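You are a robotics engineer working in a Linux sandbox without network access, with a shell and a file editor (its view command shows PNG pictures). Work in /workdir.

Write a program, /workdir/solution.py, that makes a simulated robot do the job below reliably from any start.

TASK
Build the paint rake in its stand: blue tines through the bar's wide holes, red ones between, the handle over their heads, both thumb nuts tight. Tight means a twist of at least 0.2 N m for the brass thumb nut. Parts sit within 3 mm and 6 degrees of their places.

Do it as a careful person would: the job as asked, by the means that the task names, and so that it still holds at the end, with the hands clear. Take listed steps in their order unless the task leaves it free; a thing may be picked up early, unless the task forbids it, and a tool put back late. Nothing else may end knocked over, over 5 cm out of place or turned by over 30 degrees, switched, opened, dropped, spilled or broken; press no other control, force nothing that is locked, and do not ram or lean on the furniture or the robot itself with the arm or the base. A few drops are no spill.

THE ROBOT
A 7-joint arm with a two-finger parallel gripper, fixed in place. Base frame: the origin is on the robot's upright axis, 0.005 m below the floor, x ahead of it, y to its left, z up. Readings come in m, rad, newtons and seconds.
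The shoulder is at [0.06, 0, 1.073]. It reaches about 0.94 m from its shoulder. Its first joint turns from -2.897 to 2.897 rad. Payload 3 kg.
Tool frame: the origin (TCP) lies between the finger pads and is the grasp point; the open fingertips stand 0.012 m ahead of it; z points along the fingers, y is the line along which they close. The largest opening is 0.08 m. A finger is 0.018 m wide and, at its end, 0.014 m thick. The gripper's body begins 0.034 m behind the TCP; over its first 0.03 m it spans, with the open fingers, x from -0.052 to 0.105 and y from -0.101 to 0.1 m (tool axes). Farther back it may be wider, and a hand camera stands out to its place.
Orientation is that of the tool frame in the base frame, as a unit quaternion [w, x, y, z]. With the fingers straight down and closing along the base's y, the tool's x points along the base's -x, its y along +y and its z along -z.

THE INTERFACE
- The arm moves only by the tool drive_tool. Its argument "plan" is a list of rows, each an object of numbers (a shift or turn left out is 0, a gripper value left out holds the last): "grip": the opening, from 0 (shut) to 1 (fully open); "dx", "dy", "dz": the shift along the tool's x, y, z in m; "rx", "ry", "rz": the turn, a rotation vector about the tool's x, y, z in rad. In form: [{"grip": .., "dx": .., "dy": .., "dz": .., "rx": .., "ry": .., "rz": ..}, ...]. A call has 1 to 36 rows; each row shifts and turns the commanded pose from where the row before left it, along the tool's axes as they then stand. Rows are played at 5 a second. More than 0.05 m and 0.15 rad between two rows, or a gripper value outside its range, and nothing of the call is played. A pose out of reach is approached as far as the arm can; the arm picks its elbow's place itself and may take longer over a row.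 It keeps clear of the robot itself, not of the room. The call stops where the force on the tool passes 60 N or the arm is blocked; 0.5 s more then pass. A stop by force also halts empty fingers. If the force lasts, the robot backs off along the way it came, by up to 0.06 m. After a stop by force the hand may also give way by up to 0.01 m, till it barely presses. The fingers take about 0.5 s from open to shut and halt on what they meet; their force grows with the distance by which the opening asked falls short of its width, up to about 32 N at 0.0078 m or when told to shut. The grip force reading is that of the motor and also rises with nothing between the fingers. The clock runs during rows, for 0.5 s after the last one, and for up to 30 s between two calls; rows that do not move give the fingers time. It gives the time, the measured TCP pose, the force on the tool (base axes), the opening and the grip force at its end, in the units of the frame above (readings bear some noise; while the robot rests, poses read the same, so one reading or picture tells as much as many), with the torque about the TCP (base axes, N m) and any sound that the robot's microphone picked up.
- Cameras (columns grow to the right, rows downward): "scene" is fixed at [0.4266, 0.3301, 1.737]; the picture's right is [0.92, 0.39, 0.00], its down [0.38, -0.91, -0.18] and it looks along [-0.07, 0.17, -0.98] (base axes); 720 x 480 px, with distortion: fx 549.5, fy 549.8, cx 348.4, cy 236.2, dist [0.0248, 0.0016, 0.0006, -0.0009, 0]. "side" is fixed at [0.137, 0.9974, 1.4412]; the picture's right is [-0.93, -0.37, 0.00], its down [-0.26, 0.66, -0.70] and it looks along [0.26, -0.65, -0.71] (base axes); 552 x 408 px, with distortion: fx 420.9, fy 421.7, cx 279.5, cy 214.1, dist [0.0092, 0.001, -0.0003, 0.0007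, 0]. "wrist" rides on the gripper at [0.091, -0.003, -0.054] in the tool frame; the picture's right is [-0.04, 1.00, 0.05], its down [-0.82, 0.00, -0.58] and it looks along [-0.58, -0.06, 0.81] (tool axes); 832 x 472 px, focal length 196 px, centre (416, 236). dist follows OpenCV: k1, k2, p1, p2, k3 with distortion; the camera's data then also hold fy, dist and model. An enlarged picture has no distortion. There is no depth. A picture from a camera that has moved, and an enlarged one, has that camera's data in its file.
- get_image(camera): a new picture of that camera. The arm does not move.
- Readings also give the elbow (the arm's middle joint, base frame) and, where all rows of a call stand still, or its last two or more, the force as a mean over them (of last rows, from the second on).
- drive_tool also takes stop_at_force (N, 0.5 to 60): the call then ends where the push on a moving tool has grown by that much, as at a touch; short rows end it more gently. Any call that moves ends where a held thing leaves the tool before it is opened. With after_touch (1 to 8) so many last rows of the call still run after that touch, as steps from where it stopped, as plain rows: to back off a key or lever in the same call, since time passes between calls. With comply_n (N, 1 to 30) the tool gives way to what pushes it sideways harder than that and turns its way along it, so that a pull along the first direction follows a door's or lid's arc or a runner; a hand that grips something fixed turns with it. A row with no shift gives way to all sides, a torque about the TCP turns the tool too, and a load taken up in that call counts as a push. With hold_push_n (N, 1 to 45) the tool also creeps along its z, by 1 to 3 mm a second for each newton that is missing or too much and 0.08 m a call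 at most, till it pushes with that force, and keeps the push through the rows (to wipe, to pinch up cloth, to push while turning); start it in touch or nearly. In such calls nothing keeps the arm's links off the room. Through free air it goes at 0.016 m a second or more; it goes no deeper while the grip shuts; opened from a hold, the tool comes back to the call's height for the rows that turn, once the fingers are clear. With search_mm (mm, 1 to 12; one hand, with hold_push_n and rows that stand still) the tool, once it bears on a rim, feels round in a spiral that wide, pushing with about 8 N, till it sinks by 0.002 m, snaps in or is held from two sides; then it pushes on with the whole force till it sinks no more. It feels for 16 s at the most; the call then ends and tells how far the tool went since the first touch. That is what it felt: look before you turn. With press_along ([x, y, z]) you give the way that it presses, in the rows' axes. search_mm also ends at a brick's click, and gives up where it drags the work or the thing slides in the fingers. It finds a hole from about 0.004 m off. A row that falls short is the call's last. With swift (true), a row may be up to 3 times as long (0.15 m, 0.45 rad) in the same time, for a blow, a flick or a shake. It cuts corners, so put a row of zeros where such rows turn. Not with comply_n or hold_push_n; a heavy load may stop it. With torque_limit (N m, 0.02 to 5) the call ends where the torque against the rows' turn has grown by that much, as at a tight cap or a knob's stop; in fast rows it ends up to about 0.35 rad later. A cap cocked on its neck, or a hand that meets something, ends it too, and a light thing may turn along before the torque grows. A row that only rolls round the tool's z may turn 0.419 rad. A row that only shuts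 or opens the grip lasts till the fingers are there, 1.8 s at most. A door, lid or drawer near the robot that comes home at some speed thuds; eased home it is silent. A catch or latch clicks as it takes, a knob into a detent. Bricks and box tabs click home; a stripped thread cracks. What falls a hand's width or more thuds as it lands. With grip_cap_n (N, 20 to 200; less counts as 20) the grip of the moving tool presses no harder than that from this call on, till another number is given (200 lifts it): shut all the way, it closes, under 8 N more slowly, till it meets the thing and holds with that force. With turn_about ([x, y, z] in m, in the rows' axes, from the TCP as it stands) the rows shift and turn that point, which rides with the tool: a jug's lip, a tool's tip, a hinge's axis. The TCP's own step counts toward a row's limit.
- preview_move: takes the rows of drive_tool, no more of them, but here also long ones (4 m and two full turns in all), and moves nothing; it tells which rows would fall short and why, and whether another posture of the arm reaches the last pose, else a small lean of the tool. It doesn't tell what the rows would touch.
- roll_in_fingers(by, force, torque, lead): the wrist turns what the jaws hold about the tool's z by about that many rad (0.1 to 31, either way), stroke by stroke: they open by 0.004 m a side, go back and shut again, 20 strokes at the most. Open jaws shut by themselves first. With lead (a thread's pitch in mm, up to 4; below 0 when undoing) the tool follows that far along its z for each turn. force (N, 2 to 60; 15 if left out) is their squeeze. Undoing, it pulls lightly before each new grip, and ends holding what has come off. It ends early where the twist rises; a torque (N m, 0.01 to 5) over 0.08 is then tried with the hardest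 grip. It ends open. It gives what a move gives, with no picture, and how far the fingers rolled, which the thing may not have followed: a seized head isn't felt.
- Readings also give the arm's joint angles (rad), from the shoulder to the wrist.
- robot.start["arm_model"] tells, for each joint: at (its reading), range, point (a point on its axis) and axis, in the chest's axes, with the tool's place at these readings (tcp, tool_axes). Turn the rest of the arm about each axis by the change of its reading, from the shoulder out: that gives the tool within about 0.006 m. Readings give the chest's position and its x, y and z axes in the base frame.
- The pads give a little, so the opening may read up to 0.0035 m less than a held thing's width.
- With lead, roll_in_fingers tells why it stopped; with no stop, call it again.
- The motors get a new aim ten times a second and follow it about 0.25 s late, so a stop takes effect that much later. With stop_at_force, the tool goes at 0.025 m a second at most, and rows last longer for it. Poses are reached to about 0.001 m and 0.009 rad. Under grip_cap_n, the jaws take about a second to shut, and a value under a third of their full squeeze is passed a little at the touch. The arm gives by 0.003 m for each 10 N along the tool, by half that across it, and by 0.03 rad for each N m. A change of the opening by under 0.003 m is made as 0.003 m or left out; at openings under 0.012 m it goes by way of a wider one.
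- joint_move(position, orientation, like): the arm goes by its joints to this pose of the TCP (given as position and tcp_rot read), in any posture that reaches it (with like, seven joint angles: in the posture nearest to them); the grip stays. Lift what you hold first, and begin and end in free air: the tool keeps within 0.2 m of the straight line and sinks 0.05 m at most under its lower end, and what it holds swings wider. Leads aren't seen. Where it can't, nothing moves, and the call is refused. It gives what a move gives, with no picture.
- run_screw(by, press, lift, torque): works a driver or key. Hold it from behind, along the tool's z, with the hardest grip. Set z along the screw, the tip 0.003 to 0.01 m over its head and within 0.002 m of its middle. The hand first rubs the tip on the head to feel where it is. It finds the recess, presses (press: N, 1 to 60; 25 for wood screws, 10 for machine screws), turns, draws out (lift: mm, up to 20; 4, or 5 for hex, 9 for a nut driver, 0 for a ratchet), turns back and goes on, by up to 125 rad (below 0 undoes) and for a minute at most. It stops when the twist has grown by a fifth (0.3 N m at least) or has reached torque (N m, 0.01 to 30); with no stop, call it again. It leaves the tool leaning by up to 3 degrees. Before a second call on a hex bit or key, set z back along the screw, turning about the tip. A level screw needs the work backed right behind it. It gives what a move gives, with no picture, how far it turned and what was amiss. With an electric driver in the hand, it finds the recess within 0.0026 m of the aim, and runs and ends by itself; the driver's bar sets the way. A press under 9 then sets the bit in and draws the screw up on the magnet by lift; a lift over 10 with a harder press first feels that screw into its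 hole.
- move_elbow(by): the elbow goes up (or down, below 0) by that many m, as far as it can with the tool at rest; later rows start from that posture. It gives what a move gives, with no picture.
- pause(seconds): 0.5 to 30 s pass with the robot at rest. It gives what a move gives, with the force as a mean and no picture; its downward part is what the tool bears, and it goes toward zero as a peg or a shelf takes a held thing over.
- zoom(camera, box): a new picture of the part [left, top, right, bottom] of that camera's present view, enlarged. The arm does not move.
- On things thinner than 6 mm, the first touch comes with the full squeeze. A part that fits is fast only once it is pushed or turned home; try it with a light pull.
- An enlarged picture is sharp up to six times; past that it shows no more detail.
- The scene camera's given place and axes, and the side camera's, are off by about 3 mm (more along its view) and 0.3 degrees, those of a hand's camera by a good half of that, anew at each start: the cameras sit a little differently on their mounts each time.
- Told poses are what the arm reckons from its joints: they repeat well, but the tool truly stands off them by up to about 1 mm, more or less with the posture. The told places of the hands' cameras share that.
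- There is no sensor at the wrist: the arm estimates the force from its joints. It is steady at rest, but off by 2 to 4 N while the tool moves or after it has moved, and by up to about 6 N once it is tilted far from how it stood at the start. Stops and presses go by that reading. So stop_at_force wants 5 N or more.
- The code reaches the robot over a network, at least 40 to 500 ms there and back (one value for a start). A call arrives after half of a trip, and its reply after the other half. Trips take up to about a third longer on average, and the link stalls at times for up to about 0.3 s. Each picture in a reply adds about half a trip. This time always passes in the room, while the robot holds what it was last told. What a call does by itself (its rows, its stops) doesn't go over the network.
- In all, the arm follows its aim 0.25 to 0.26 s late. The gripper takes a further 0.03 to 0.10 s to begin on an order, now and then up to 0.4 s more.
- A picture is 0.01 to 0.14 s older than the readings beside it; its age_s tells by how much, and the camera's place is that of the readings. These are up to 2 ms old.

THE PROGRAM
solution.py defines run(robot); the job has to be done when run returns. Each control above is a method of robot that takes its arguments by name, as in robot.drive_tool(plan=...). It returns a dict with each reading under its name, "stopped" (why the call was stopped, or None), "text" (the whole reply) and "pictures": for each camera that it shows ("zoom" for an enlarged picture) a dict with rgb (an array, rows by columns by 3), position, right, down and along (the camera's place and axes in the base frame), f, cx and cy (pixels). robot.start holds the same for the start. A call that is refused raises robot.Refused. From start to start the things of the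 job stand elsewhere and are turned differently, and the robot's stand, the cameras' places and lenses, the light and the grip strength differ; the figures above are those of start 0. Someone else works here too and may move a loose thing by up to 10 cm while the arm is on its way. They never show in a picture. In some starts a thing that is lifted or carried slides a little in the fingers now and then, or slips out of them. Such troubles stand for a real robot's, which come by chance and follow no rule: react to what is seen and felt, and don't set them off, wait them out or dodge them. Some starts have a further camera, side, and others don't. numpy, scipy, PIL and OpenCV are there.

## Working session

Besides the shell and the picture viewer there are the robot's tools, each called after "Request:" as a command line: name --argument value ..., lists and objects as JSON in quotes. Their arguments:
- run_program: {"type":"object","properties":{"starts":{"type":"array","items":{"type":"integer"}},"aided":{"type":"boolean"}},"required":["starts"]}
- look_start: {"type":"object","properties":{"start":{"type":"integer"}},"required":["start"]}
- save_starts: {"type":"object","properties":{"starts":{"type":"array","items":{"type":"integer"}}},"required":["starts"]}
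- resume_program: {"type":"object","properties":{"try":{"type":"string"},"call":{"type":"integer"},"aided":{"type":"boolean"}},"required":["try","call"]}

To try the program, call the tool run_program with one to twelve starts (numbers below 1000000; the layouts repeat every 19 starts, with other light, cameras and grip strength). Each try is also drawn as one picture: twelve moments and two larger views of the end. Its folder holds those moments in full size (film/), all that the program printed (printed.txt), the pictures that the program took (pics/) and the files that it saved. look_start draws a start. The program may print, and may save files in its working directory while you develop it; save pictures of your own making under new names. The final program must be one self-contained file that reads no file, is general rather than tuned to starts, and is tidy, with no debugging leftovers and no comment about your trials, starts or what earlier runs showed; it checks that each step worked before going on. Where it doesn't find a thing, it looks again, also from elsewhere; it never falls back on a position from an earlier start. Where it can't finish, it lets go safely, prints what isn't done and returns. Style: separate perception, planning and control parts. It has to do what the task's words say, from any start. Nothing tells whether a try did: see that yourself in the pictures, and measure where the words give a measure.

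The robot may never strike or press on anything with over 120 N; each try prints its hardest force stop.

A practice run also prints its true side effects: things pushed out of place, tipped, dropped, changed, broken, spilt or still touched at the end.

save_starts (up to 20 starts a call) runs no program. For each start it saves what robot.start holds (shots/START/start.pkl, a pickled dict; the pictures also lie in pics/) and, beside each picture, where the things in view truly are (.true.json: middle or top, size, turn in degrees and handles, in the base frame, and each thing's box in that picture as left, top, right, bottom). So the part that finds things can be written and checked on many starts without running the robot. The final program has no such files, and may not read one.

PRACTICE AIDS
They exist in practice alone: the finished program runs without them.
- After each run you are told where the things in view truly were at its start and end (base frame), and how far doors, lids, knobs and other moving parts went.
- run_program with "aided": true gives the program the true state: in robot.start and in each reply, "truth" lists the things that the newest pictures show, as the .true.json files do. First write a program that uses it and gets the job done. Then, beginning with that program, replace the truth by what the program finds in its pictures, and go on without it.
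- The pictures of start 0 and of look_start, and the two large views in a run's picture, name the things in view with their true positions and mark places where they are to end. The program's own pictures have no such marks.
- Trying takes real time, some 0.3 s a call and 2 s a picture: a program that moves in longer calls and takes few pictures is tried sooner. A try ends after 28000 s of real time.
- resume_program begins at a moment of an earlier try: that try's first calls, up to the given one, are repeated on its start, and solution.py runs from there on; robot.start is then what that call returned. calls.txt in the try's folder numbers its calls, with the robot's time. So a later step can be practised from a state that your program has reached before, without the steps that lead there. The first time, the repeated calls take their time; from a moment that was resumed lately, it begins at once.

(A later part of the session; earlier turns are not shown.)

```bash
cd /workdir && ls && wc -l src/* && cat /tmp/t.py 2>/dev/null; cat build.sh; cat dev/ed.py
```

```text
build.sh
dev
dump.py
dump.txt
lg.sh
mont.py
pics
resume.py
runs
shots
show.py
solution.py
src
start0
v
   88 src/10_geometry.py
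  231 src/20_shapes.py
  173 src/30_fit.py
  231 src/40_detect.py
  112 src/45_measure.py
  327 src/50_planning.py
  189 src/60_control.py
  236 src/65_bench.py
  491 src/70_job.py
 2078 total
exec(open('dev/tools.py').read())
R=Run('021_start23');b=R.parts(13)[0]
for i,r in enumerate(R.rec[:34]):
    if r['tag']=='candidates':
        v=R.view(i);t=time.time();P=detect_dropped(v,'bar',b.pose.p[2],b.scale)
        print(i,'%.1fs'%(time.time()-t),[(p.middle,round(np.degrees(p.pose.tilt)),round(p.support,2),round(p.foot-b.pose.p[2],1)) for p in P])
#!/bin/bash
# build.sh dev [extra files] | final
cd /workdir
if [ "$1" = final ]; then cat src/*.py | grep -vE '^\s*trace\(' > solution.py
else shift; cat src/*.py "$@" dev/tracer.py > solution.py; fi
python3 -c "import ast;ast.parse(open('/workdir/solution.py').read())"
import re
def sub(f,old,new,count=1):
    import glob
    p=glob.glob(f'/workdir/src/{f}*')[0];s=open(p).read()
    assert s.count(old)>=1,(f,old[:60]); assert count==0 or s.count(old)==count,(f,'many',old[:60])
    open(p,'w').write(s.replace(old,new))
def fun(f,name,new):
    """replace a function or method by name"""
    import glob,ast
    p=glob.glob(f'/workdir/src/{f}*')[0];s=open(p).read();L=s.split('\n')
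    n=[n for n in ast.walk(ast.parse(s)) if isinstance(n,(ast.FunctionDef,ast.ClassDef)) and n.name==name];assert len(n)==1,(f,name,len(n))
    n=n[0];a=min([n.lineno]+[d.lineno for d in n.decorator_list])-1;b=n.end_lineno
    if not new:
        while b<len(L)-2 and not L[b].strip(): b+=1
    L[a:b]=new.strip('\n').split('\n') if new else []
    open(p,'w').write('\n'.join(L))
```

```bash
cd /workdir && cat src/10_geometry* src/20_shapes* src/30_fit*
```

```text
"""Builds the paint rake in its stand: bar, six tines, handle, two thumb nuts.

Perception fits solid models of the parts to the pictures, planning turns the
parts' poses into poses of the tool, and control moves the arm and checks every
step by sight and by touch.  All lengths in this file are millimetres; the class
Robot converts them.
"""
from contextlib import suppress
from dataclasses import dataclass, field, replace
from functools import partial
from itertools import chain, product

import cv2
import numpy as np
from scipy.fft import fft2, ifft2
from scipy.ndimage import gaussian_filter1d
from scipy.spatial import KDTree
from scipy.spatial.transform import Rotation

# =============================================================================
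# Geometry
# =============================================================================

X, Y, Z = np.eye(3)


def turn(vector):
    """Rotation matrix of a rotation vector."""
    return cv2.Rodrigues(np.asarray(vector, float))[0]


def turn_vector(matrix):
    return Rotation.from_matrix(matrix).as_rotvec()


def unit(v):
    return v / np.maximum(np.linalg.norm(v, axis=-1, keepdims=True), 1e-12)


def length(v):
    return float(np.linalg.norm(v))


def heading(yaw):
    return np.array([np.cos(yaw), np.sin(yaw), 0.0])


def wrap(angle, period=2 * np.pi):
    return (angle + period / 2) % period - period / 2


@dataclass(frozen=True)
class Pose:
    R: np.ndarray = field(default_factory=lambda: np.eye(3))
    p: np.ndarray = field(default_factory=lambda: np.zeros(3))

    def __matmul__(self, other):
        return Pose(self.R @ other.R, self.R @ other.p + self.p)

    def __call__(self, points):
        return np.asarray(points, float) @ self.R.T + self.p

    def inverse(self):
        return Pose(self.R.T, -self.R.T @ self.p)

    def shifted(self, by):
        return Pose(self.R, self.p + by)

    def at_height(self, z):
        return Pose(self.R, np.array([self.p[0], self.p[1], z]))

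    def nudged(self, step):
        """Shifted by step[:3] and turned by step[3:6] in its own axes."""
        return self @ Pose(turn(step[3:6]), np.asarray(step[:3], float))

    @property
    def yaw(self):
        return float(np.arctan2(self.R[1, 0], self.R[0, 0]))

    @property
    def tilt(self):
        return float(np.arccos(np.clip(self.R[2, 2], -1, 1)))


def upright(position, yaw):
    return Pose(turn(Z * yaw), np.array(position, float))


# =============================================================================
# Perception: models of the parts
# =============================================================================

FROM_ABOVE = 1000 * (X + Z)


class Box:
    """A solid block.  Its outline leaves out `margin` at each end of an edge."""

    def __init__(self, xs, ys, zs, weight=1.0, margin=1.5):
        self.low, self.high = np.sort(np.array([xs, ys, zs], float)).T
        self.weight = weight
        points, tangents = [], []
        for axis in range(3):
            span = self.high[axis] - self.low[axis]
            count = int(np.clip(span / 3, 2, 30))
            along = np.linspace(self.low[axis] + margin, self.high[axis] - margin, count)
            for corner in self.corners():
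                if corner[axis] == self.low[axis]:
                    edge = np.tile(corner, (count, 1))
                    edge[:, axis] = along
                    points.append(edge)
                    tangents.append(np.tile(np.eye(3)[axis], (count, 1)))
        self.edges = np.vstack(points), np.vstack(tangents)

    def corners(self):
        return np.array(np.meshgrid(*zip(self.low, self.high))).reshape(3, -1).T

    def outline(self, eye):
        return self.edges

    def hides(self, points, eye):
        enter, leave = slab(points, eye - points, self.low + 0.05, self.high - 0.05)
        return np.maximum(enter.max(1), 0) < np.minimum(leave.min(1), 1)


class Cylinder:
    """A solid upright cylinder or cone.  `rims` tells which of its ends show an edge."""

    def __init__(self, x, radii, zs, weight=1.0, rims=(0, 1)):
        self.centre, self.radii, self.zs = X * x, np.ones(2) * radii, zs
        self.weight, self.rims = weight, rims

    def ring(self, end):
        return circle(self.centre + Z * self.zs[end], self.radii[end])

    def corners(self):
        return np.vstack([self.ring(end)[0] for end in (0, 1)])

    def outline(self, eye):
        low, high = self.zs
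        flare = (self.radii[1] - self.radii[0]) / (high - low)
        sight = eye - self.centre
        cosine = (self.radii[0] + flare * (sight[2] - low)) / max(length(sight[:2]), 1e-6)
        spread = np.arccos(np.clip(cosine, -1, 1))
        count = int(np.clip((high - low) / 1.5, 3, 16)) if abs(cosine) < 1 else 0
        rises = (high - low) * np.linspace(0.15, 0.85, count)
        lines = [self.ring(end) for end in self.rims]
        for angle in np.arctan2(sight[1], sight[0]) + np.array([-spread, spread]):
            spoke = heading(angle)
            foot, slope = self.centre + Z * low + self.radii[0] * spoke, Z + flare * spoke
            lines.append((foot + np.outer(rises, slope), np.tile(slope, (count, 1))))
        return tuple(np.vstack(column) for column in zip(*lines))

    def hides(self, points, eye):
        start, ray = points - self.centre, eye - points
        a = (ray[:, :2] ** 2).sum(1) + 1e-9
        b = (start[:, :2] * ray[:, :2]).sum(1)
        c = (start[:, :2] ** 2).sum(1) - (self.radii.min() - 0.05) ** 2
        root = np.sqrt(np.maximum(b * b - a * c, 0))
        enter, leave = slab(start[:, 2], ray[:, 2], self.zs[0] + 0.05, self.zs[1] - 0.05)
        enter, leave = np.maximum(enter, (-b - root) / a), np.minimum(leave, (-b + root) / a)
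        return np.maximum(enter, 0) < np.minimum(leave, 1)


class Ring:
    """A round edge, such as the rim of a hole, in a face that looks up (side 1) or down (side -1)."""

    def __init__(self, x, radius, z, weight=1.5, side=1):
        self.points, self.tangents = circle(np.array([x, 0, z], float), radius)
        self.weight, self.side = weight, side

    def corners(self):
        return self.points

    def outline(self, eye):
        facing = self.side * (eye[2] - self.points[:, 2]) > 0
        return self.points[facing], self.tangents[facing]

    def hides(self, points, eye):
        return np.zeros(len(points), bool)


def slab(start, ray, low, high):
    """Where rays enter and leave the space between two planes."""
    ray = np.where(np.abs(ray) < 1e-9, 1e-9, ray)
    first, second = (low - start) / ray, (high - start) / ray
    return np.minimum(first, second), np.maximum(first, second)


def circle(centre, radius):
    angles = np.linspace(0, 2 * np.pi, int(np.clip(5 * radius, 16, 48)), endpoint=False)
    spokes = np.column_stack([np.cos(angles), np.sin(angles), 0 * angles])
    return centre + radius * spokes, np.cross(Z, spokes)


# The kit's proportions.  Its true size, across and in height, is measured.
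HOLE_XS = (-70, -42, -14, 14, 42, 70)
STUD_XS = (-100, 100)
BAR_WIDTH, BAR_TOP, STUD_TOP = 30, 14, 48
FOOT_TOP, SEAT, STAND_TOP = 8, 55, 64
GRIP_WIDTH, PLATE_TOP, GRIP_TOP = 18, 8, 40
HEAD_RADIUS, HEAD_TOP, SHAFT = 6.5, 12, 44
NUT_RADIUS, NUT_TOP, COLLAR = 12.8, 14, 2.8
HANDLE_SEAT, NUT_SEAT = (0, 0, BAR_TOP + HEAD_TOP), BAR_TOP + HEAD_TOP + PLATE_TOP
BLOCK_TOP = 50
BLOCK_SEATS = [(x, y, BLOCK_TOP) for x in (-40, 0, 40) for y in (-22, 22)]
SHAFT_RADII = {"red": 2, "blue": 4}
PLATES = {"bar": BAR_TOP, "handle": PLATE_TOP}      # the long parts and their thickness


def tine_colour(x):
    """Blue tines go through the bar's wide holes."""
    return "blue" if abs(x) == max(HOLE_XS) else "red"


def stud_shape(x, foot, weight):
    return [Cylinder(x, 3, (foot, STUD_TOP - 3), weight, rims=()),
            Cylinder(x, (3, 1.9), (STUD_TOP - 3, STUD_TOP), weight / 2, rims=(1,))]


def hole_shape(x, radius, top):
    return [Ring(x, radius, top), Ring(x, radius, 0, side=-1)]


def tine_shape(radius):
    return HEAD + [Cylinder(0, radius, (6 - SHAFT, 0), rims=()),
                   Cylinder(0, (0.3 * radius, radius), (-SHAFT, 6 - SHAFT), 2, rims=(0,))]


HEAD = [Cylinder(0, HEAD_RADIUS, (0, HEAD_TOP - 1.2)), Ring(0, 5.6, HEAD_TOP, 0.6)]
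STAND = [Box((-130.7, 130.7), (-34.8, 34.8), (0, FOOT_TOP), margin=3)] + [
    solid for end in (-1, 1) for solid in (
        Box((end * 95, end * 126.5), (-21, 21), (FOOT_TOP, SEAT)),
        Box((end * 121, end * 126.5), (-21, 21), (SEAT, STAND_TOP)),
        Box((end * 95, end * 121), (-21, -17.6), (SEAT, STAND_TOP)),
        Box((end * 95, end * 121), (17.6, 21), (SEAT, STAND_TOP)))]

SHAPES = {
    "bar": [Box((-120, 120), (-15, 15), (0, BAR_TOP))]
    + [solid for x in STUD_XS for solid in stud_shape(x, BAR_TOP, 0.5)]
    + [rim for x in HOLE_XS for rim in hole_shape(x, SHAFT_RADII[tine_colour(x)] + 0.35, BAR_TOP)],
    "handle": [Box((-120, 120), (-15, 15), (0, PLATE_TOP)),
               Box((-50, 50), (-9, 9), (PLATE_TOP, GRIP_TOP), weight=0.01, margin=8)]
    + [rim for x in STUD_XS for rim in hole_shape(x, 3.75, PLATE_TOP)],
    "stand": STAND,
    "loaded stand": STAND + [Box((-120, 120), (-15, 15), (SEAT, SEAT + BAR_TOP))],
    "block": [Box((-57.5, 57.5), (-40, 40), (0, BLOCK_TOP))],
    "nut": [Cylinder(0, NUT_RADIUS, (COLLAR + 1, NUT_TOP - 1), 0.2), Cylinder(0, 9.1, (0, COLLAR + 1), 0.2, rims=()),
            Ring(0, 12, NUT_TOP, 1), Ring(0, 3.3, NUT_TOP),
            Ring(0, 12, COLLAR, 0.7, -1), Ring(0, 9.1, 0, 0.7, -1), Ring(0, 4.1, 0, 1, -1)],
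    "stud": stud_shape(0, NUT_SEAT, 1),
    "head": HEAD,
    **{colour: tine_shape(radius) for colour, radius in SHAFT_RADII.items()},
}


@dataclass(frozen=True)
class Part:
    """A model at a pose.  `support` is the share of its outline that the pictures show."""
    shape: list
    pose: Pose
    scale: np.ndarray
    support: float = 0.0

    def at(self, points):
        return self.pose(np.asarray(points, float) * self.scale)

    def local(self, points):
        return self.pose.inverse()(points) / self.scale

    def corners(self):
        return self.at(np.vstack([solid.corners() for solid in self.shape]))

    @property
    def middle(self):
        corners = self.corners()
        return (corners.min(0) + corners.max(0)) / 2

    @property
    def foot(self):
        return self.corners()[:, 2].min()

    def hull(self):
        """Points all along the part's edges."""
        return np.vstack([self.corners()] + [self.at(solid.outline(FROM_ABOVE)[0]) for solid in self.shape])

    def carrying(self, kind, point):
        """A part of another kind as it would sit at a point of this one."""
        return Part(SHAPES[kind], Pose(self.pose.R, self.at(point)), self.scale)

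    def hides(self, points, eye):
        points, eye = self.local(points), self.local(eye)
        return np.any([solid.hides(points, eye) for solid in self.shape], axis=0)

    def placed(self, pose):
        return replace(self, pose=pose)

    def standing_on(self, z):
        return self.placed(self.pose.shifted(Z * (z - self.foot)))

    def nudged(self, step):
        """step: a shift, a turn, and the growth across and in height."""
        return replace(self, pose=self.pose.nudged(step), scale=self.scale * (1 + step[[6, 6, 7]]))


FINGERTIP = 12


def hand_model(tool, opening):
    """The palm, the box on its back and the fingers."""
    half = opening / 2
    shape = [Box((-20, 20), (-101, 101), (-60, -34)), Box((-27, 27), (-101, 101), (-150, -60)),
             Box((-52, -20), (-16, 16), (-150, -43))]
    for side in (-1, 1):
        for inner, outer, zs in ((0, 14, (-5, FINGERTIP)), (9, 20, (-14, -5)), (12, 26, (-34, -14))):
            shape.append(Box((-10, 10), (side * (half + inner), side * (half + outer)), zs))
    return Part(shape, tool, np.ones(3))


# =============================================================================
# Perception: pictures, and fitting models to their edges
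# =============================================================================

# Brightness and two colour differences, the latter stressed: shadows have little colour.
EDGE_COLOURS = np.array([[0.4, 0.4, 0.2], [0.8, -0.8, 0], [0.35, 0.35, -0.7]], np.float32)


@dataclass(frozen=True)
class View:
    """A picture without distortion, its camera, the hand as it stood, and what that held."""
    rgb: np.ndarray
    camera: Pose
    focal: float
    centre: np.ndarray
    hand: Part
    load: Part = None

    def project(self, points):
        local = self.camera.inverse()(points)
        return self.centre + self.focal * local[..., :2] / np.maximum(local[..., 2:], 1.0)

    def rays(self, pixels):
        flat = (np.asarray(pixels, float) - self.centre) / self.focal
        return unit(np.concatenate([flat, np.ones_like(flat[..., :1])], -1) @ self.camera.R.T)

    def on_level(self, pixels, z):
        rays = self.rays(pixels)
        return self.camera.p + rays * (z - self.camera.p[2]) / np.minimum(rays[..., 2:], -0.02)

    def pixel_size(self, points):
        return np.maximum(self.camera.inverse()(points)[..., 2], 1.0) / self.focal

    def frames(self, points, margin=3):
        pixels = self.project(points)
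        return ((pixels > margin) & (pixels < np.array(self.rgb.shape[1::-1]) - 1 - margin)).all(-1)

    def shows(self, points):
        hidden = [part.hides(points, self.camera.p) for part in (self.hand, self.load) if part]
        return self.frames(points) & ~np.any(hidden, axis=0)

    def sample(self, pixels):
        """Colours at a two-dimensional array of pixel positions."""
        pixels = pixels.astype(np.float32)
        return cv2.remap(self.rgb, pixels[..., 0], pixels[..., 1], cv2.INTER_LINEAR,
                         borderMode=cv2.BORDER_REPLICATE)

    def colours(self, points):
        return self.sample(self.project(points)[None])[0]

    def corrected(self, mount_error):
        return replace(self, camera=self.camera.nudged(mount_error))


def make_view(picture, hand):
    rgb, focal = picture["rgb"].astype(np.float32), picture["f"]
    centre = np.array([picture["cx"], picture["cy"]]) - 0.5
    if picture.get("dist") is not None:
        lens = np.array([[focal, 0, centre[0]], [0, picture.get("fy", focal), centre[1]], [0, 0, 1]])
        ideal = np.array([[focal, 0, centre[0]], [0, focal, centre[1]], [0, 0, 1]])
        rgb = cv2.undistort(rgb, lens, np.array(picture["dist"], float), None, ideal)
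    axes = np.column_stack([picture["right"], picture["down"], picture["along"]])
    camera = Pose(Rotation.from_matrix(axes).as_matrix(), 1000 * np.array(picture["position"]))
    return View(rgb, camera, focal, centre, hand)


class EdgeMatch:
    """For each visible point of a part's outline, the likeliest edge within `reach` of it."""

    def __init__(self, view, part, reach, others=()):
        eye = view.camera.p
        outlines = [solid.outline(part.local(eye)) for solid in part.shape]
        points, tangents = (np.vstack(column) for column in zip(*outlines))
        weights = np.repeat([solid.weight for solid in part.shape], [len(line[0]) for line in outlines])
        world = part.at(points)
        seen = view.shows(world)
        for thing in (part, *others):
            seen &= ~thing.hides(world, eye)
        self.view, self.points, self.weights, world = view, points[seen], weights[seen], world[seen]
        pixels = view.project(world)
        along = unit(view.project(part.at(self.points + 0.1 * tangents[seen])) - pixels)
        self.normals = along[:, ::-1] * [1, -1]
        self.targets, self.strength = pixels, np.zeros(len(pixels))
        self.pixel = view.pixel_size(world)
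        self.reach = np.clip(reach / self.pixel, 2.0, 60.0)
        if len(pixels):
            self._search(pixels, along)

    def _search(self, pixels, along):
        half = int(np.ceil(self.reach.max())) + 3
        steps = np.arange(-half, half + 1.0)
        line = pixels[:, None] + steps[None, :, None] * self.normals[:, None]
        profile = np.mean([self.view.sample(line + side * along[:, None]) for side in (-1, 0, 1)], 0)
        slope = np.linalg.norm(gaussian_filter1d(profile @ EDGE_COLOURS.T, 1.0, 1, order=1), axis=2)
        peaks = (slope >= np.roll(slope, 1, 1)) & (slope > np.roll(slope, -1, 1))
        distance = np.abs(steps) / self.reach[:, None]
        merit = np.sqrt(slope) * np.exp(-distance ** 2) * (peaks & (distance <= 1))
        rows, best = np.arange(len(pixels)), np.clip(merit.argmax(1), 1, 2 * half - 1)
        before, peak, after = (slope[rows, best + k] for k in (-1, 0, 1))
        fraction = np.clip(0.5 * (after - before) / np.maximum(2 * peak - before - after, 1e-6), -1, 1)
        self.targets = pixels + (steps[best] + fraction)[:, None] * self.normals
        self.strength = np.clip((peak - 1.0) / 2.0, 0, 1) * (merit[rows, best] > 0)

    def misses(self, part, view=None):
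        """Signed distances in pixels from the outline to the edges found."""
        pixels = (view or self.view).project(part.at(self.points))
        return ((pixels - self.targets) * self.normals).sum(1)

    def hits(self, part):
        return self.strength * (np.abs(self.misses(part)) < np.maximum(0.8, 0.45 / self.pixel))


def robust_solve(misses, matches, freedom, start):
    """Parameters that make misses(parameters) small; `freedom` is their likely size."""
    weights = np.concatenate([m.weights * m.strength for m in matches])
    tolerance = np.concatenate([m.reach for m in matches]) / 3
    free = np.flatnonzero(freedom)
    values = start.copy()
    for _ in range(2):
        errors = misses(values)
        slopes = np.column_stack([(misses(values + 1e-3 * freedom * np.eye(len(values))[i]) - errors) / 1e-3
                                  for i in free])
        step = np.zeros(len(free))
        for widening in (3, 2, 1.5, 1, 1):
            trust = weights / (1 + ((errors + slopes @ step) / (widening * tolerance)) ** 2) ** 2
            weighted = slopes.T * trust / tolerance ** 2
            step = -np.linalg.solve(weighted @ slopes + np.eye(len(free)),
                                    weighted @ errors + values[free] / freedom[free])
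        values[free] += step * freedom[free]
    return values


def freedom(x=0, y=0, z=0, roll=0, pitch=0, yaw=0, width=0, height=0):
    return np.array([x, y, z, roll, pitch, yaw, width, height], float)


def fit(views, guess, free, reach, others=()):
    """The part moved, within its freedom, so that its outline lies on the views' edges."""
    step = np.zeros(8)
    for distance in np.geomspace(reach, 0.8, 2 + int(2 * np.log2(reach / 0.8))):
        matches = [EdgeMatch(view, guess.nudged(step), distance, others) for view in views]
        if sum(len(m.points) for m in matches) < 10:
            return replace(guess, support=0.0)
        step = robust_solve(lambda s: np.concatenate([m.misses(guess.nudged(s)) for m in matches]),
                            matches, free, step)
    part = guess.nudged(step)
    return replace(part, support=sum(m.hits(part) @ m.weights for m in matches)
                   / sum(m.weights.sum() for m in matches))


def calibrate(sightings):
    """The error of the hand camera's mount, and the bar, from (view, bar) pairs."""
    first = sightings[0][1]
    guess = first.placed(upright(first.pose.p, first.pose.yaw))
    free = np.concatenate([freedom(20, 20, 20, yaw=0.1, width=0.1, height=0.1), [3] * 3, [0.005] * 3])
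    values = np.zeros(14)
    matches = [EdgeMatch(view, bar, 1.0) for view, bar in sightings]

    def misses(v):
        return np.concatenate([m.misses(guess.nudged(v[:8]), view.corrected(v[8:]))
                               for m, (view, _) in zip(matches, sightings)])

    for slack in (0.02, 0.1, 0.4):
        values = robust_solve(lambda v: slack * misses(v), matches, free, values)
    for reach in (1.5, 1.0, 0.8):
        matches = [EdgeMatch(view.corrected(values[8:]), guess.nudged(values[:8]), reach)
                   for view, _ in sightings]
        values = robust_solve(misses, matches, free, values)
    bar = guess.nudged(values[:8])
    supports = sorted(np.average(m.hits(bar), weights=m.weights) for m in matches)
    return values[8:], replace(bar, support=supports[1])
```

```bash
cd /workdir && cat src/40_detect*
```

```text
# =============================================================================
# Perception: finding the parts
# =============================================================================

def warmth(rgb):
    return rgb[..., 0] - rgb[..., 2]


def brightness(rgb):
    return (rgb[..., 0] + rgb[..., 1]) / 2


def greyness(rgb):
    return rgb.min(-1) - 0.5 * np.ptp(rgb, axis=-1)


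def redness(rgb):
    return 255 * (rgb[..., 0] - 2 * rgb[..., 1] + np.minimum(rgb[..., 1], rgb[..., 2])) / (rgb[..., 0] + 25)


def blueness(rgb):
    return 255 * (rgb[..., 2] - rgb[..., 0]) / (rgb[..., 2] + 25)


def saturation(rgb):
    return np.ptp(rgb, axis=-1) / (rgb.max(-1) + 5)


def yellowness(rgb):
    """The hue of a warm colour: 0 is red and 1 is yellow."""
    return (rgb[..., 1] - rgb[..., 2]) / np.maximum(warmth(rgb), 1)


CHANNELS = {"bar": (warmth, brightness), "handle": (warmth, redness), "stand": (greyness,),
            "loaded stand": (), "block": (warmth, brightness), "nut": (warmth, brightness),
            "red": (redness,), "blue": (blueness,)}
FACE_LEVELS = {"bar": (BAR_TOP,), "handle": (PLATE_TOP,), "stand": (FOOT_TOP, STAND_TOP),
               "loaded stand": (FOOT_TOP, SEAT + BAR_TOP), "block": (BLOCK_TOP,), "nut": (NUT_TOP,)}
LEAST_SUPPORT = {"bar": 0.6, "handle": 0.6, "stand": 0.42, "loaded stand": 0.4, "block": 0.55, "nut": 0.55,
                 "red": 0.55, "blue": 0.55}
TUMBLED = freedom(10, 10, 10, 0.2, 0.2, 0.2)
# How a part that has been dropped may come to lie, with its length along x.
TUMBLES = {**{kind: [turn(Y * pitch) @ turn(X * roll) for pitch in (0, -0.28, 0.28) for roll in (0, -1.8, 1.8, np.pi)]
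              for kind in PLATES},
           "nut": [np.eye(3), turn(Y * np.pi)] + [turn(Z * k * np.pi / 4) @ turn(Y * np.pi / 2) for k in range(8)],
           **{colour: [turn(Y * pitch) for pitch in (1.47, -1.47, 1, -1)] for colour in SHAFT_RADII}}


def blobs(view, channel, thinnest):
    """Outlines of the patches that stand out in a colour channel, at a ladder of thresholds."""
    image = cv2.GaussianBlur(channel(view.rgb), (0, 0), 0.8)
    for level in np.concatenate([np.geomspace(12, 80, 12), np.arange(92, 250, 12)]):
        mask = cv2.morphologyEx((image > level).astype(np.uint8), cv2.MORPH_OPEN, np.ones((thinnest, thinnest)))
        for contour in cv2.findContours(mask, cv2.RETR_LIST, cv2.CHAIN_APPROX_SIMPLE)[0]:
            if -cv2.contourArea(contour, oriented=True) > 20:
                yield contour[:, 0].astype(float)


def footprint(view, pixels, z):
    """Centre, yaw and sides of the rectangle round an outline cast on a level, and its fill."""
    points = view.on_level(pixels, z)[:, :2].astype(np.float32)
    centre, sides, degrees = cv2.minAreaRect(points)
    yaw = np.radians(degrees + (90 if sides[1] > sides[0] else 0))
    fill = cv2.contourArea(points) / max(sides[0] * sides[1], 1)
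    return np.array([*centre, z]), yaw, np.array([max(sides), min(sides)]) + 1e-3, fill


def patch_guesses(view, kind, table, scale, slack, attitudes=(np.eye(3),)):
    """Poses and sizes at which the model would cover a patch of the picture: the best for each attitude."""
    slender = kind in SHAFT_RADII
    patches = [footprint(view, outline, table) for channel in CHANNELS[kind]
               for outline in blobs(view, channel, 1 if slender else 3)]
    guesses = []
    for attitude in attitudes:
        model = Part(SHAPES[kind], Pose(attitude), scale).standing_on(0)
        size, found = np.ptp(model.corners(), axis=0).max(), []
        for centre, yaw, sides, fill in patches:
            if fill < (0.25 if slender else 0.5) or not 0.6 < sides[0] / size < 2.6 or length(centre[:2]) > 1100:
                continue
            part = model.placed(upright(centre, yaw) @ model.pose)
            for _ in range(3):
                middle, _, expected, _ = footprint(view, view.project(part.corners()), table)
                growth = np.clip(part.scale[0] / scale[0] * sides[0] / expected[0], *slack)
                part = Part(part.shape, part.pose.shifted(0.85 * (centre - middle)), scale * growth)
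            misfit = np.abs(np.log(sides / expected)) @ [1, 0.4]
            if misfit < (0.5 if kind in ("nut", "block") else 0.25) and (kind != "nut" or is_brass(view, part)):
                found.append((misfit, len(found), part))
        guesses += distinct([part for _, _, part in sorted(found)], 4)[:60 // len(attitudes) if kind == "nut" else 10]
    return guesses


def distinct(parts, apart):
    kept = []
    for part in parts:
        if all(length(part.pose.p - other.pose.p) > apart for other in kept):
            kept.append(part)
    return kept


def edge_directions(view, points):
    """The edges of a view on a level grid, as complex numbers of twice their angle."""
    pixels = view.project(points)
    image = cv2.GaussianBlur(np.sqrt(view.sample(pixels) + 8) @ EDGE_COLOURS.T, (0, 0), 1.0)
    slope = (cv2.Sobel(image, -1, 1, 0) + 1j * cv2.Sobel(image, -1, 0, 1)) / 8
    doubled = (slope ** 2).sum(-1)
    return -doubled / (np.abs(doubled) + 0.03) * view.frames(points, 6)


def edge_guesses(view, kind, around, scale, cell=2.0, cells=384):
    """Upright poses near a point of the table at which the model's level edges meet the view's."""
    points, tangents = (np.vstack(column) for column in
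                        zip(*(solid.outline(FROM_ABOVE) for solid in SHAPES[kind])))
    steps = (np.arange(cells) - cells // 2) * cell
    grid = np.stack(np.meshgrid(steps, steps, [0]), -1)[:, :, 0] + around
    levels = [(fft2(edge_directions(view, grid + Z * z * scale[2])),
               (points[:, 2] == z) & (tangents[:, 2] == 0)) for z in FACE_LEVELS[kind]]
    best, best_yaw = np.zeros((2, cells, cells), np.float32)
    for yaw in np.radians(np.arange(0, 1 if kind == "nut" else 180, 2)):
        spectrum = 0
        for directions, chosen in levels:
            spots = np.round(points[chosen] * scale @ turn(Z * yaw).T / cell).astype(int)
            template = np.zeros((cells, cells), np.complex64)
            template[spots[:, 1], spots[:, 0]] = (tangents[chosen] @ [1, 1j, 0] * np.exp(1j * yaw)) ** 2
            spectrum = spectrum + directions * fft2(template).conj()
        votes = ifft2(spectrum).real
        best_yaw[votes > best] = yaw
        best = np.maximum(best, votes)
    peaks = np.argwhere((best == cv2.dilate(best, np.ones((9, 9)))) & (best > 0))
    peaks = sorted(map(tuple, peaks), key=lambda peak: -best[peak])[:10]
    return [Part(SHAPES[kind], upright(grid[peak], best_yaw[peak]), scale) for peak in peaks]


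def face_colour(view, part, points):
    """Median colour of the visible ones among some points of a part, or None."""
    world = part.at(points)
    seen = view.shows(world) & ~part.hides(world, view.camera.p)
    return np.median(view.colours(world[seen]), 0) if seen.any() else None


def is_hole(view, part, spot):
    """Whether a spot on a level face is much darker than the ring round it."""
    inside, around = (face_colour(view, part, circle(np.array(spot), radius)[0]) for radius in (0.8, 8))
    return inside is not None and around is not None and inside[0] < 0.8 * around[0]


def is_brass(view, nut):
    colour = np.median(view.colours(nut.at(circle(Z * 0.6 * NUT_TOP, 8)[0])), 0)
    return colour.max() > 235 or saturation(colour) > 0.4 and 0.3 < yellowness(colour) < 1.1


def head_colour(view, head, *others):
    """'red' or 'blue' if a tine's head fills this place, else None.  If its outline fits, it may be pale with glare."""
    points = head.at(np.vstack([circle(Z * z, radius)[0] for z in (2, 6, 10) for radius in (2, 5)]))
    seen = view.shows(points)
    for other in others:
        seen &= ~other.hides(points, view.camera.p)
    if not seen.any():
        return None
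    colours = view.colours(points[seen])
    if np.mean(blueness(colours) > 25) > 0.4:
        return "blue"
    if np.mean((redness(colours) > 70) & (yellowness(colours) < 0.2)) > 0.4:
        return "red"
    if head.support > 0.7:
        return "red" if np.median(blueness(colours)) < -45 else "blue"
    return None


def has_colours_of(kind, view, part):
    if kind == "bar":
        return sum(is_hole(view, part, spot) for spot in product(HOLE_XS, [0], (0, BAR_TOP))) >= 4
    if kind == "handle":
        colour = face_colour(view, part, list(product((-85, -70, 70, 85), [0], (0, PLATE_TOP))))
        return (colour is not None and saturation(colour) > 0.25 and yellowness(colour) < 0.55
                and any(is_hole(view, part, spot) for spot in product(STUD_XS, [0], (0, PLATE_TOP)))
                and not any(is_hole(view, part, spot) for spot in product((-70, 70), [0], (0, BAR_TOP))))
    if kind in ("stand", "loaded stand"):
        colour = face_colour(view, part, [(x, y, FOOT_TOP) for x in range(-80, 81, 20) for y in (-28, 28)])
        return colour is not None and saturation(colour) < 0.33 and colour.max() > 60
    if kind == "block":
        colour = face_colour(view, part, [(x, 0, BLOCK_TOP) for x in (-50, -20, 0, 20, 50)])
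        seats = sum(bool(head_colour(view, part.carrying("head", seat))) or is_hole(view, part, seat)
                    for seat in BLOCK_SEATS)
        return colour is not None and saturation(colour) > 0.1 and yellowness(colour) > 0.25 and seats >= 4
    if kind == "nut":
        on_its_rim = abs(part.pose.R[2, 2]) < 0.5
        return is_brass(view, part) and (on_its_rim or any(is_hole(view, part, Z * z) for z in (0, NUT_TOP)))
    return head_colour(view, part) == kind


def convincing(view, kind, parts):
    """Those of the parts that fit the view in outline and colour, the best first."""
    parts = [part for part in parts if part.support > LEAST_SUPPORT[kind] and has_colours_of(kind, view, part)
             and (kind not in SHAFT_RADII or view.frames(part.corners()).all())]
    return distinct(sorted(parts, key=lambda part: -part.support), 18)


def confirmed(view, kind, guesses, slack=0.0):
    """Those of some level guesses that can be slid to fit the view."""
    free = freedom(15, 15, yaw=0 if kind == "nut" else 0.15, width=slack)
    return convincing(view, kind, [fit([view], guess, free, 4 if kind == "nut" else 6) for guess in guesses])


def detect(view, kind, around, scale):
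    """Upright parts of a kind on the table, within some 400 mm of a point on it."""
    if kind not in FACE_LEVELS:
        return []
    guesses = patch_guesses(view, kind, around[2], scale, (1, 1)) + edge_guesses(view, kind, around, scale)
    return confirmed(view, kind, [guess for guess in guesses if length(guess.pose.p - around) < 550])


def along_sight(view, part, factor):
    """The part at `factor` times its distance from the camera."""
    return part.placed(part.pose.shifted((factor - 1) * (part.pose.p - view.camera.p)))


def in_line(view, part, other):
    """Whether two parts are at the same place in a view."""
    return length(np.cross(unit(part.middle - view.camera.p), other.middle - view.camera.p)) < 10


def detect_dropped(view, kind, table, scale):
    """Parts of a kind that lie any way up, on the table or on something else."""
    if kind not in TUMBLES:
        return []
    guesses = [replace(along_sight(view, guess, scale[0] / guess.scale[0]), scale=scale)
               for guess in patch_guesses(view, kind, table, scale, (1, 1.5), TUMBLES[kind])]
    parts = [fit([view], guess, TUMBLED, 6 if kind in PLATES else 3) for guess in guesses]
    return convincing(view, kind, [part for part in parts if -25 < part.foot - table < 120])
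```

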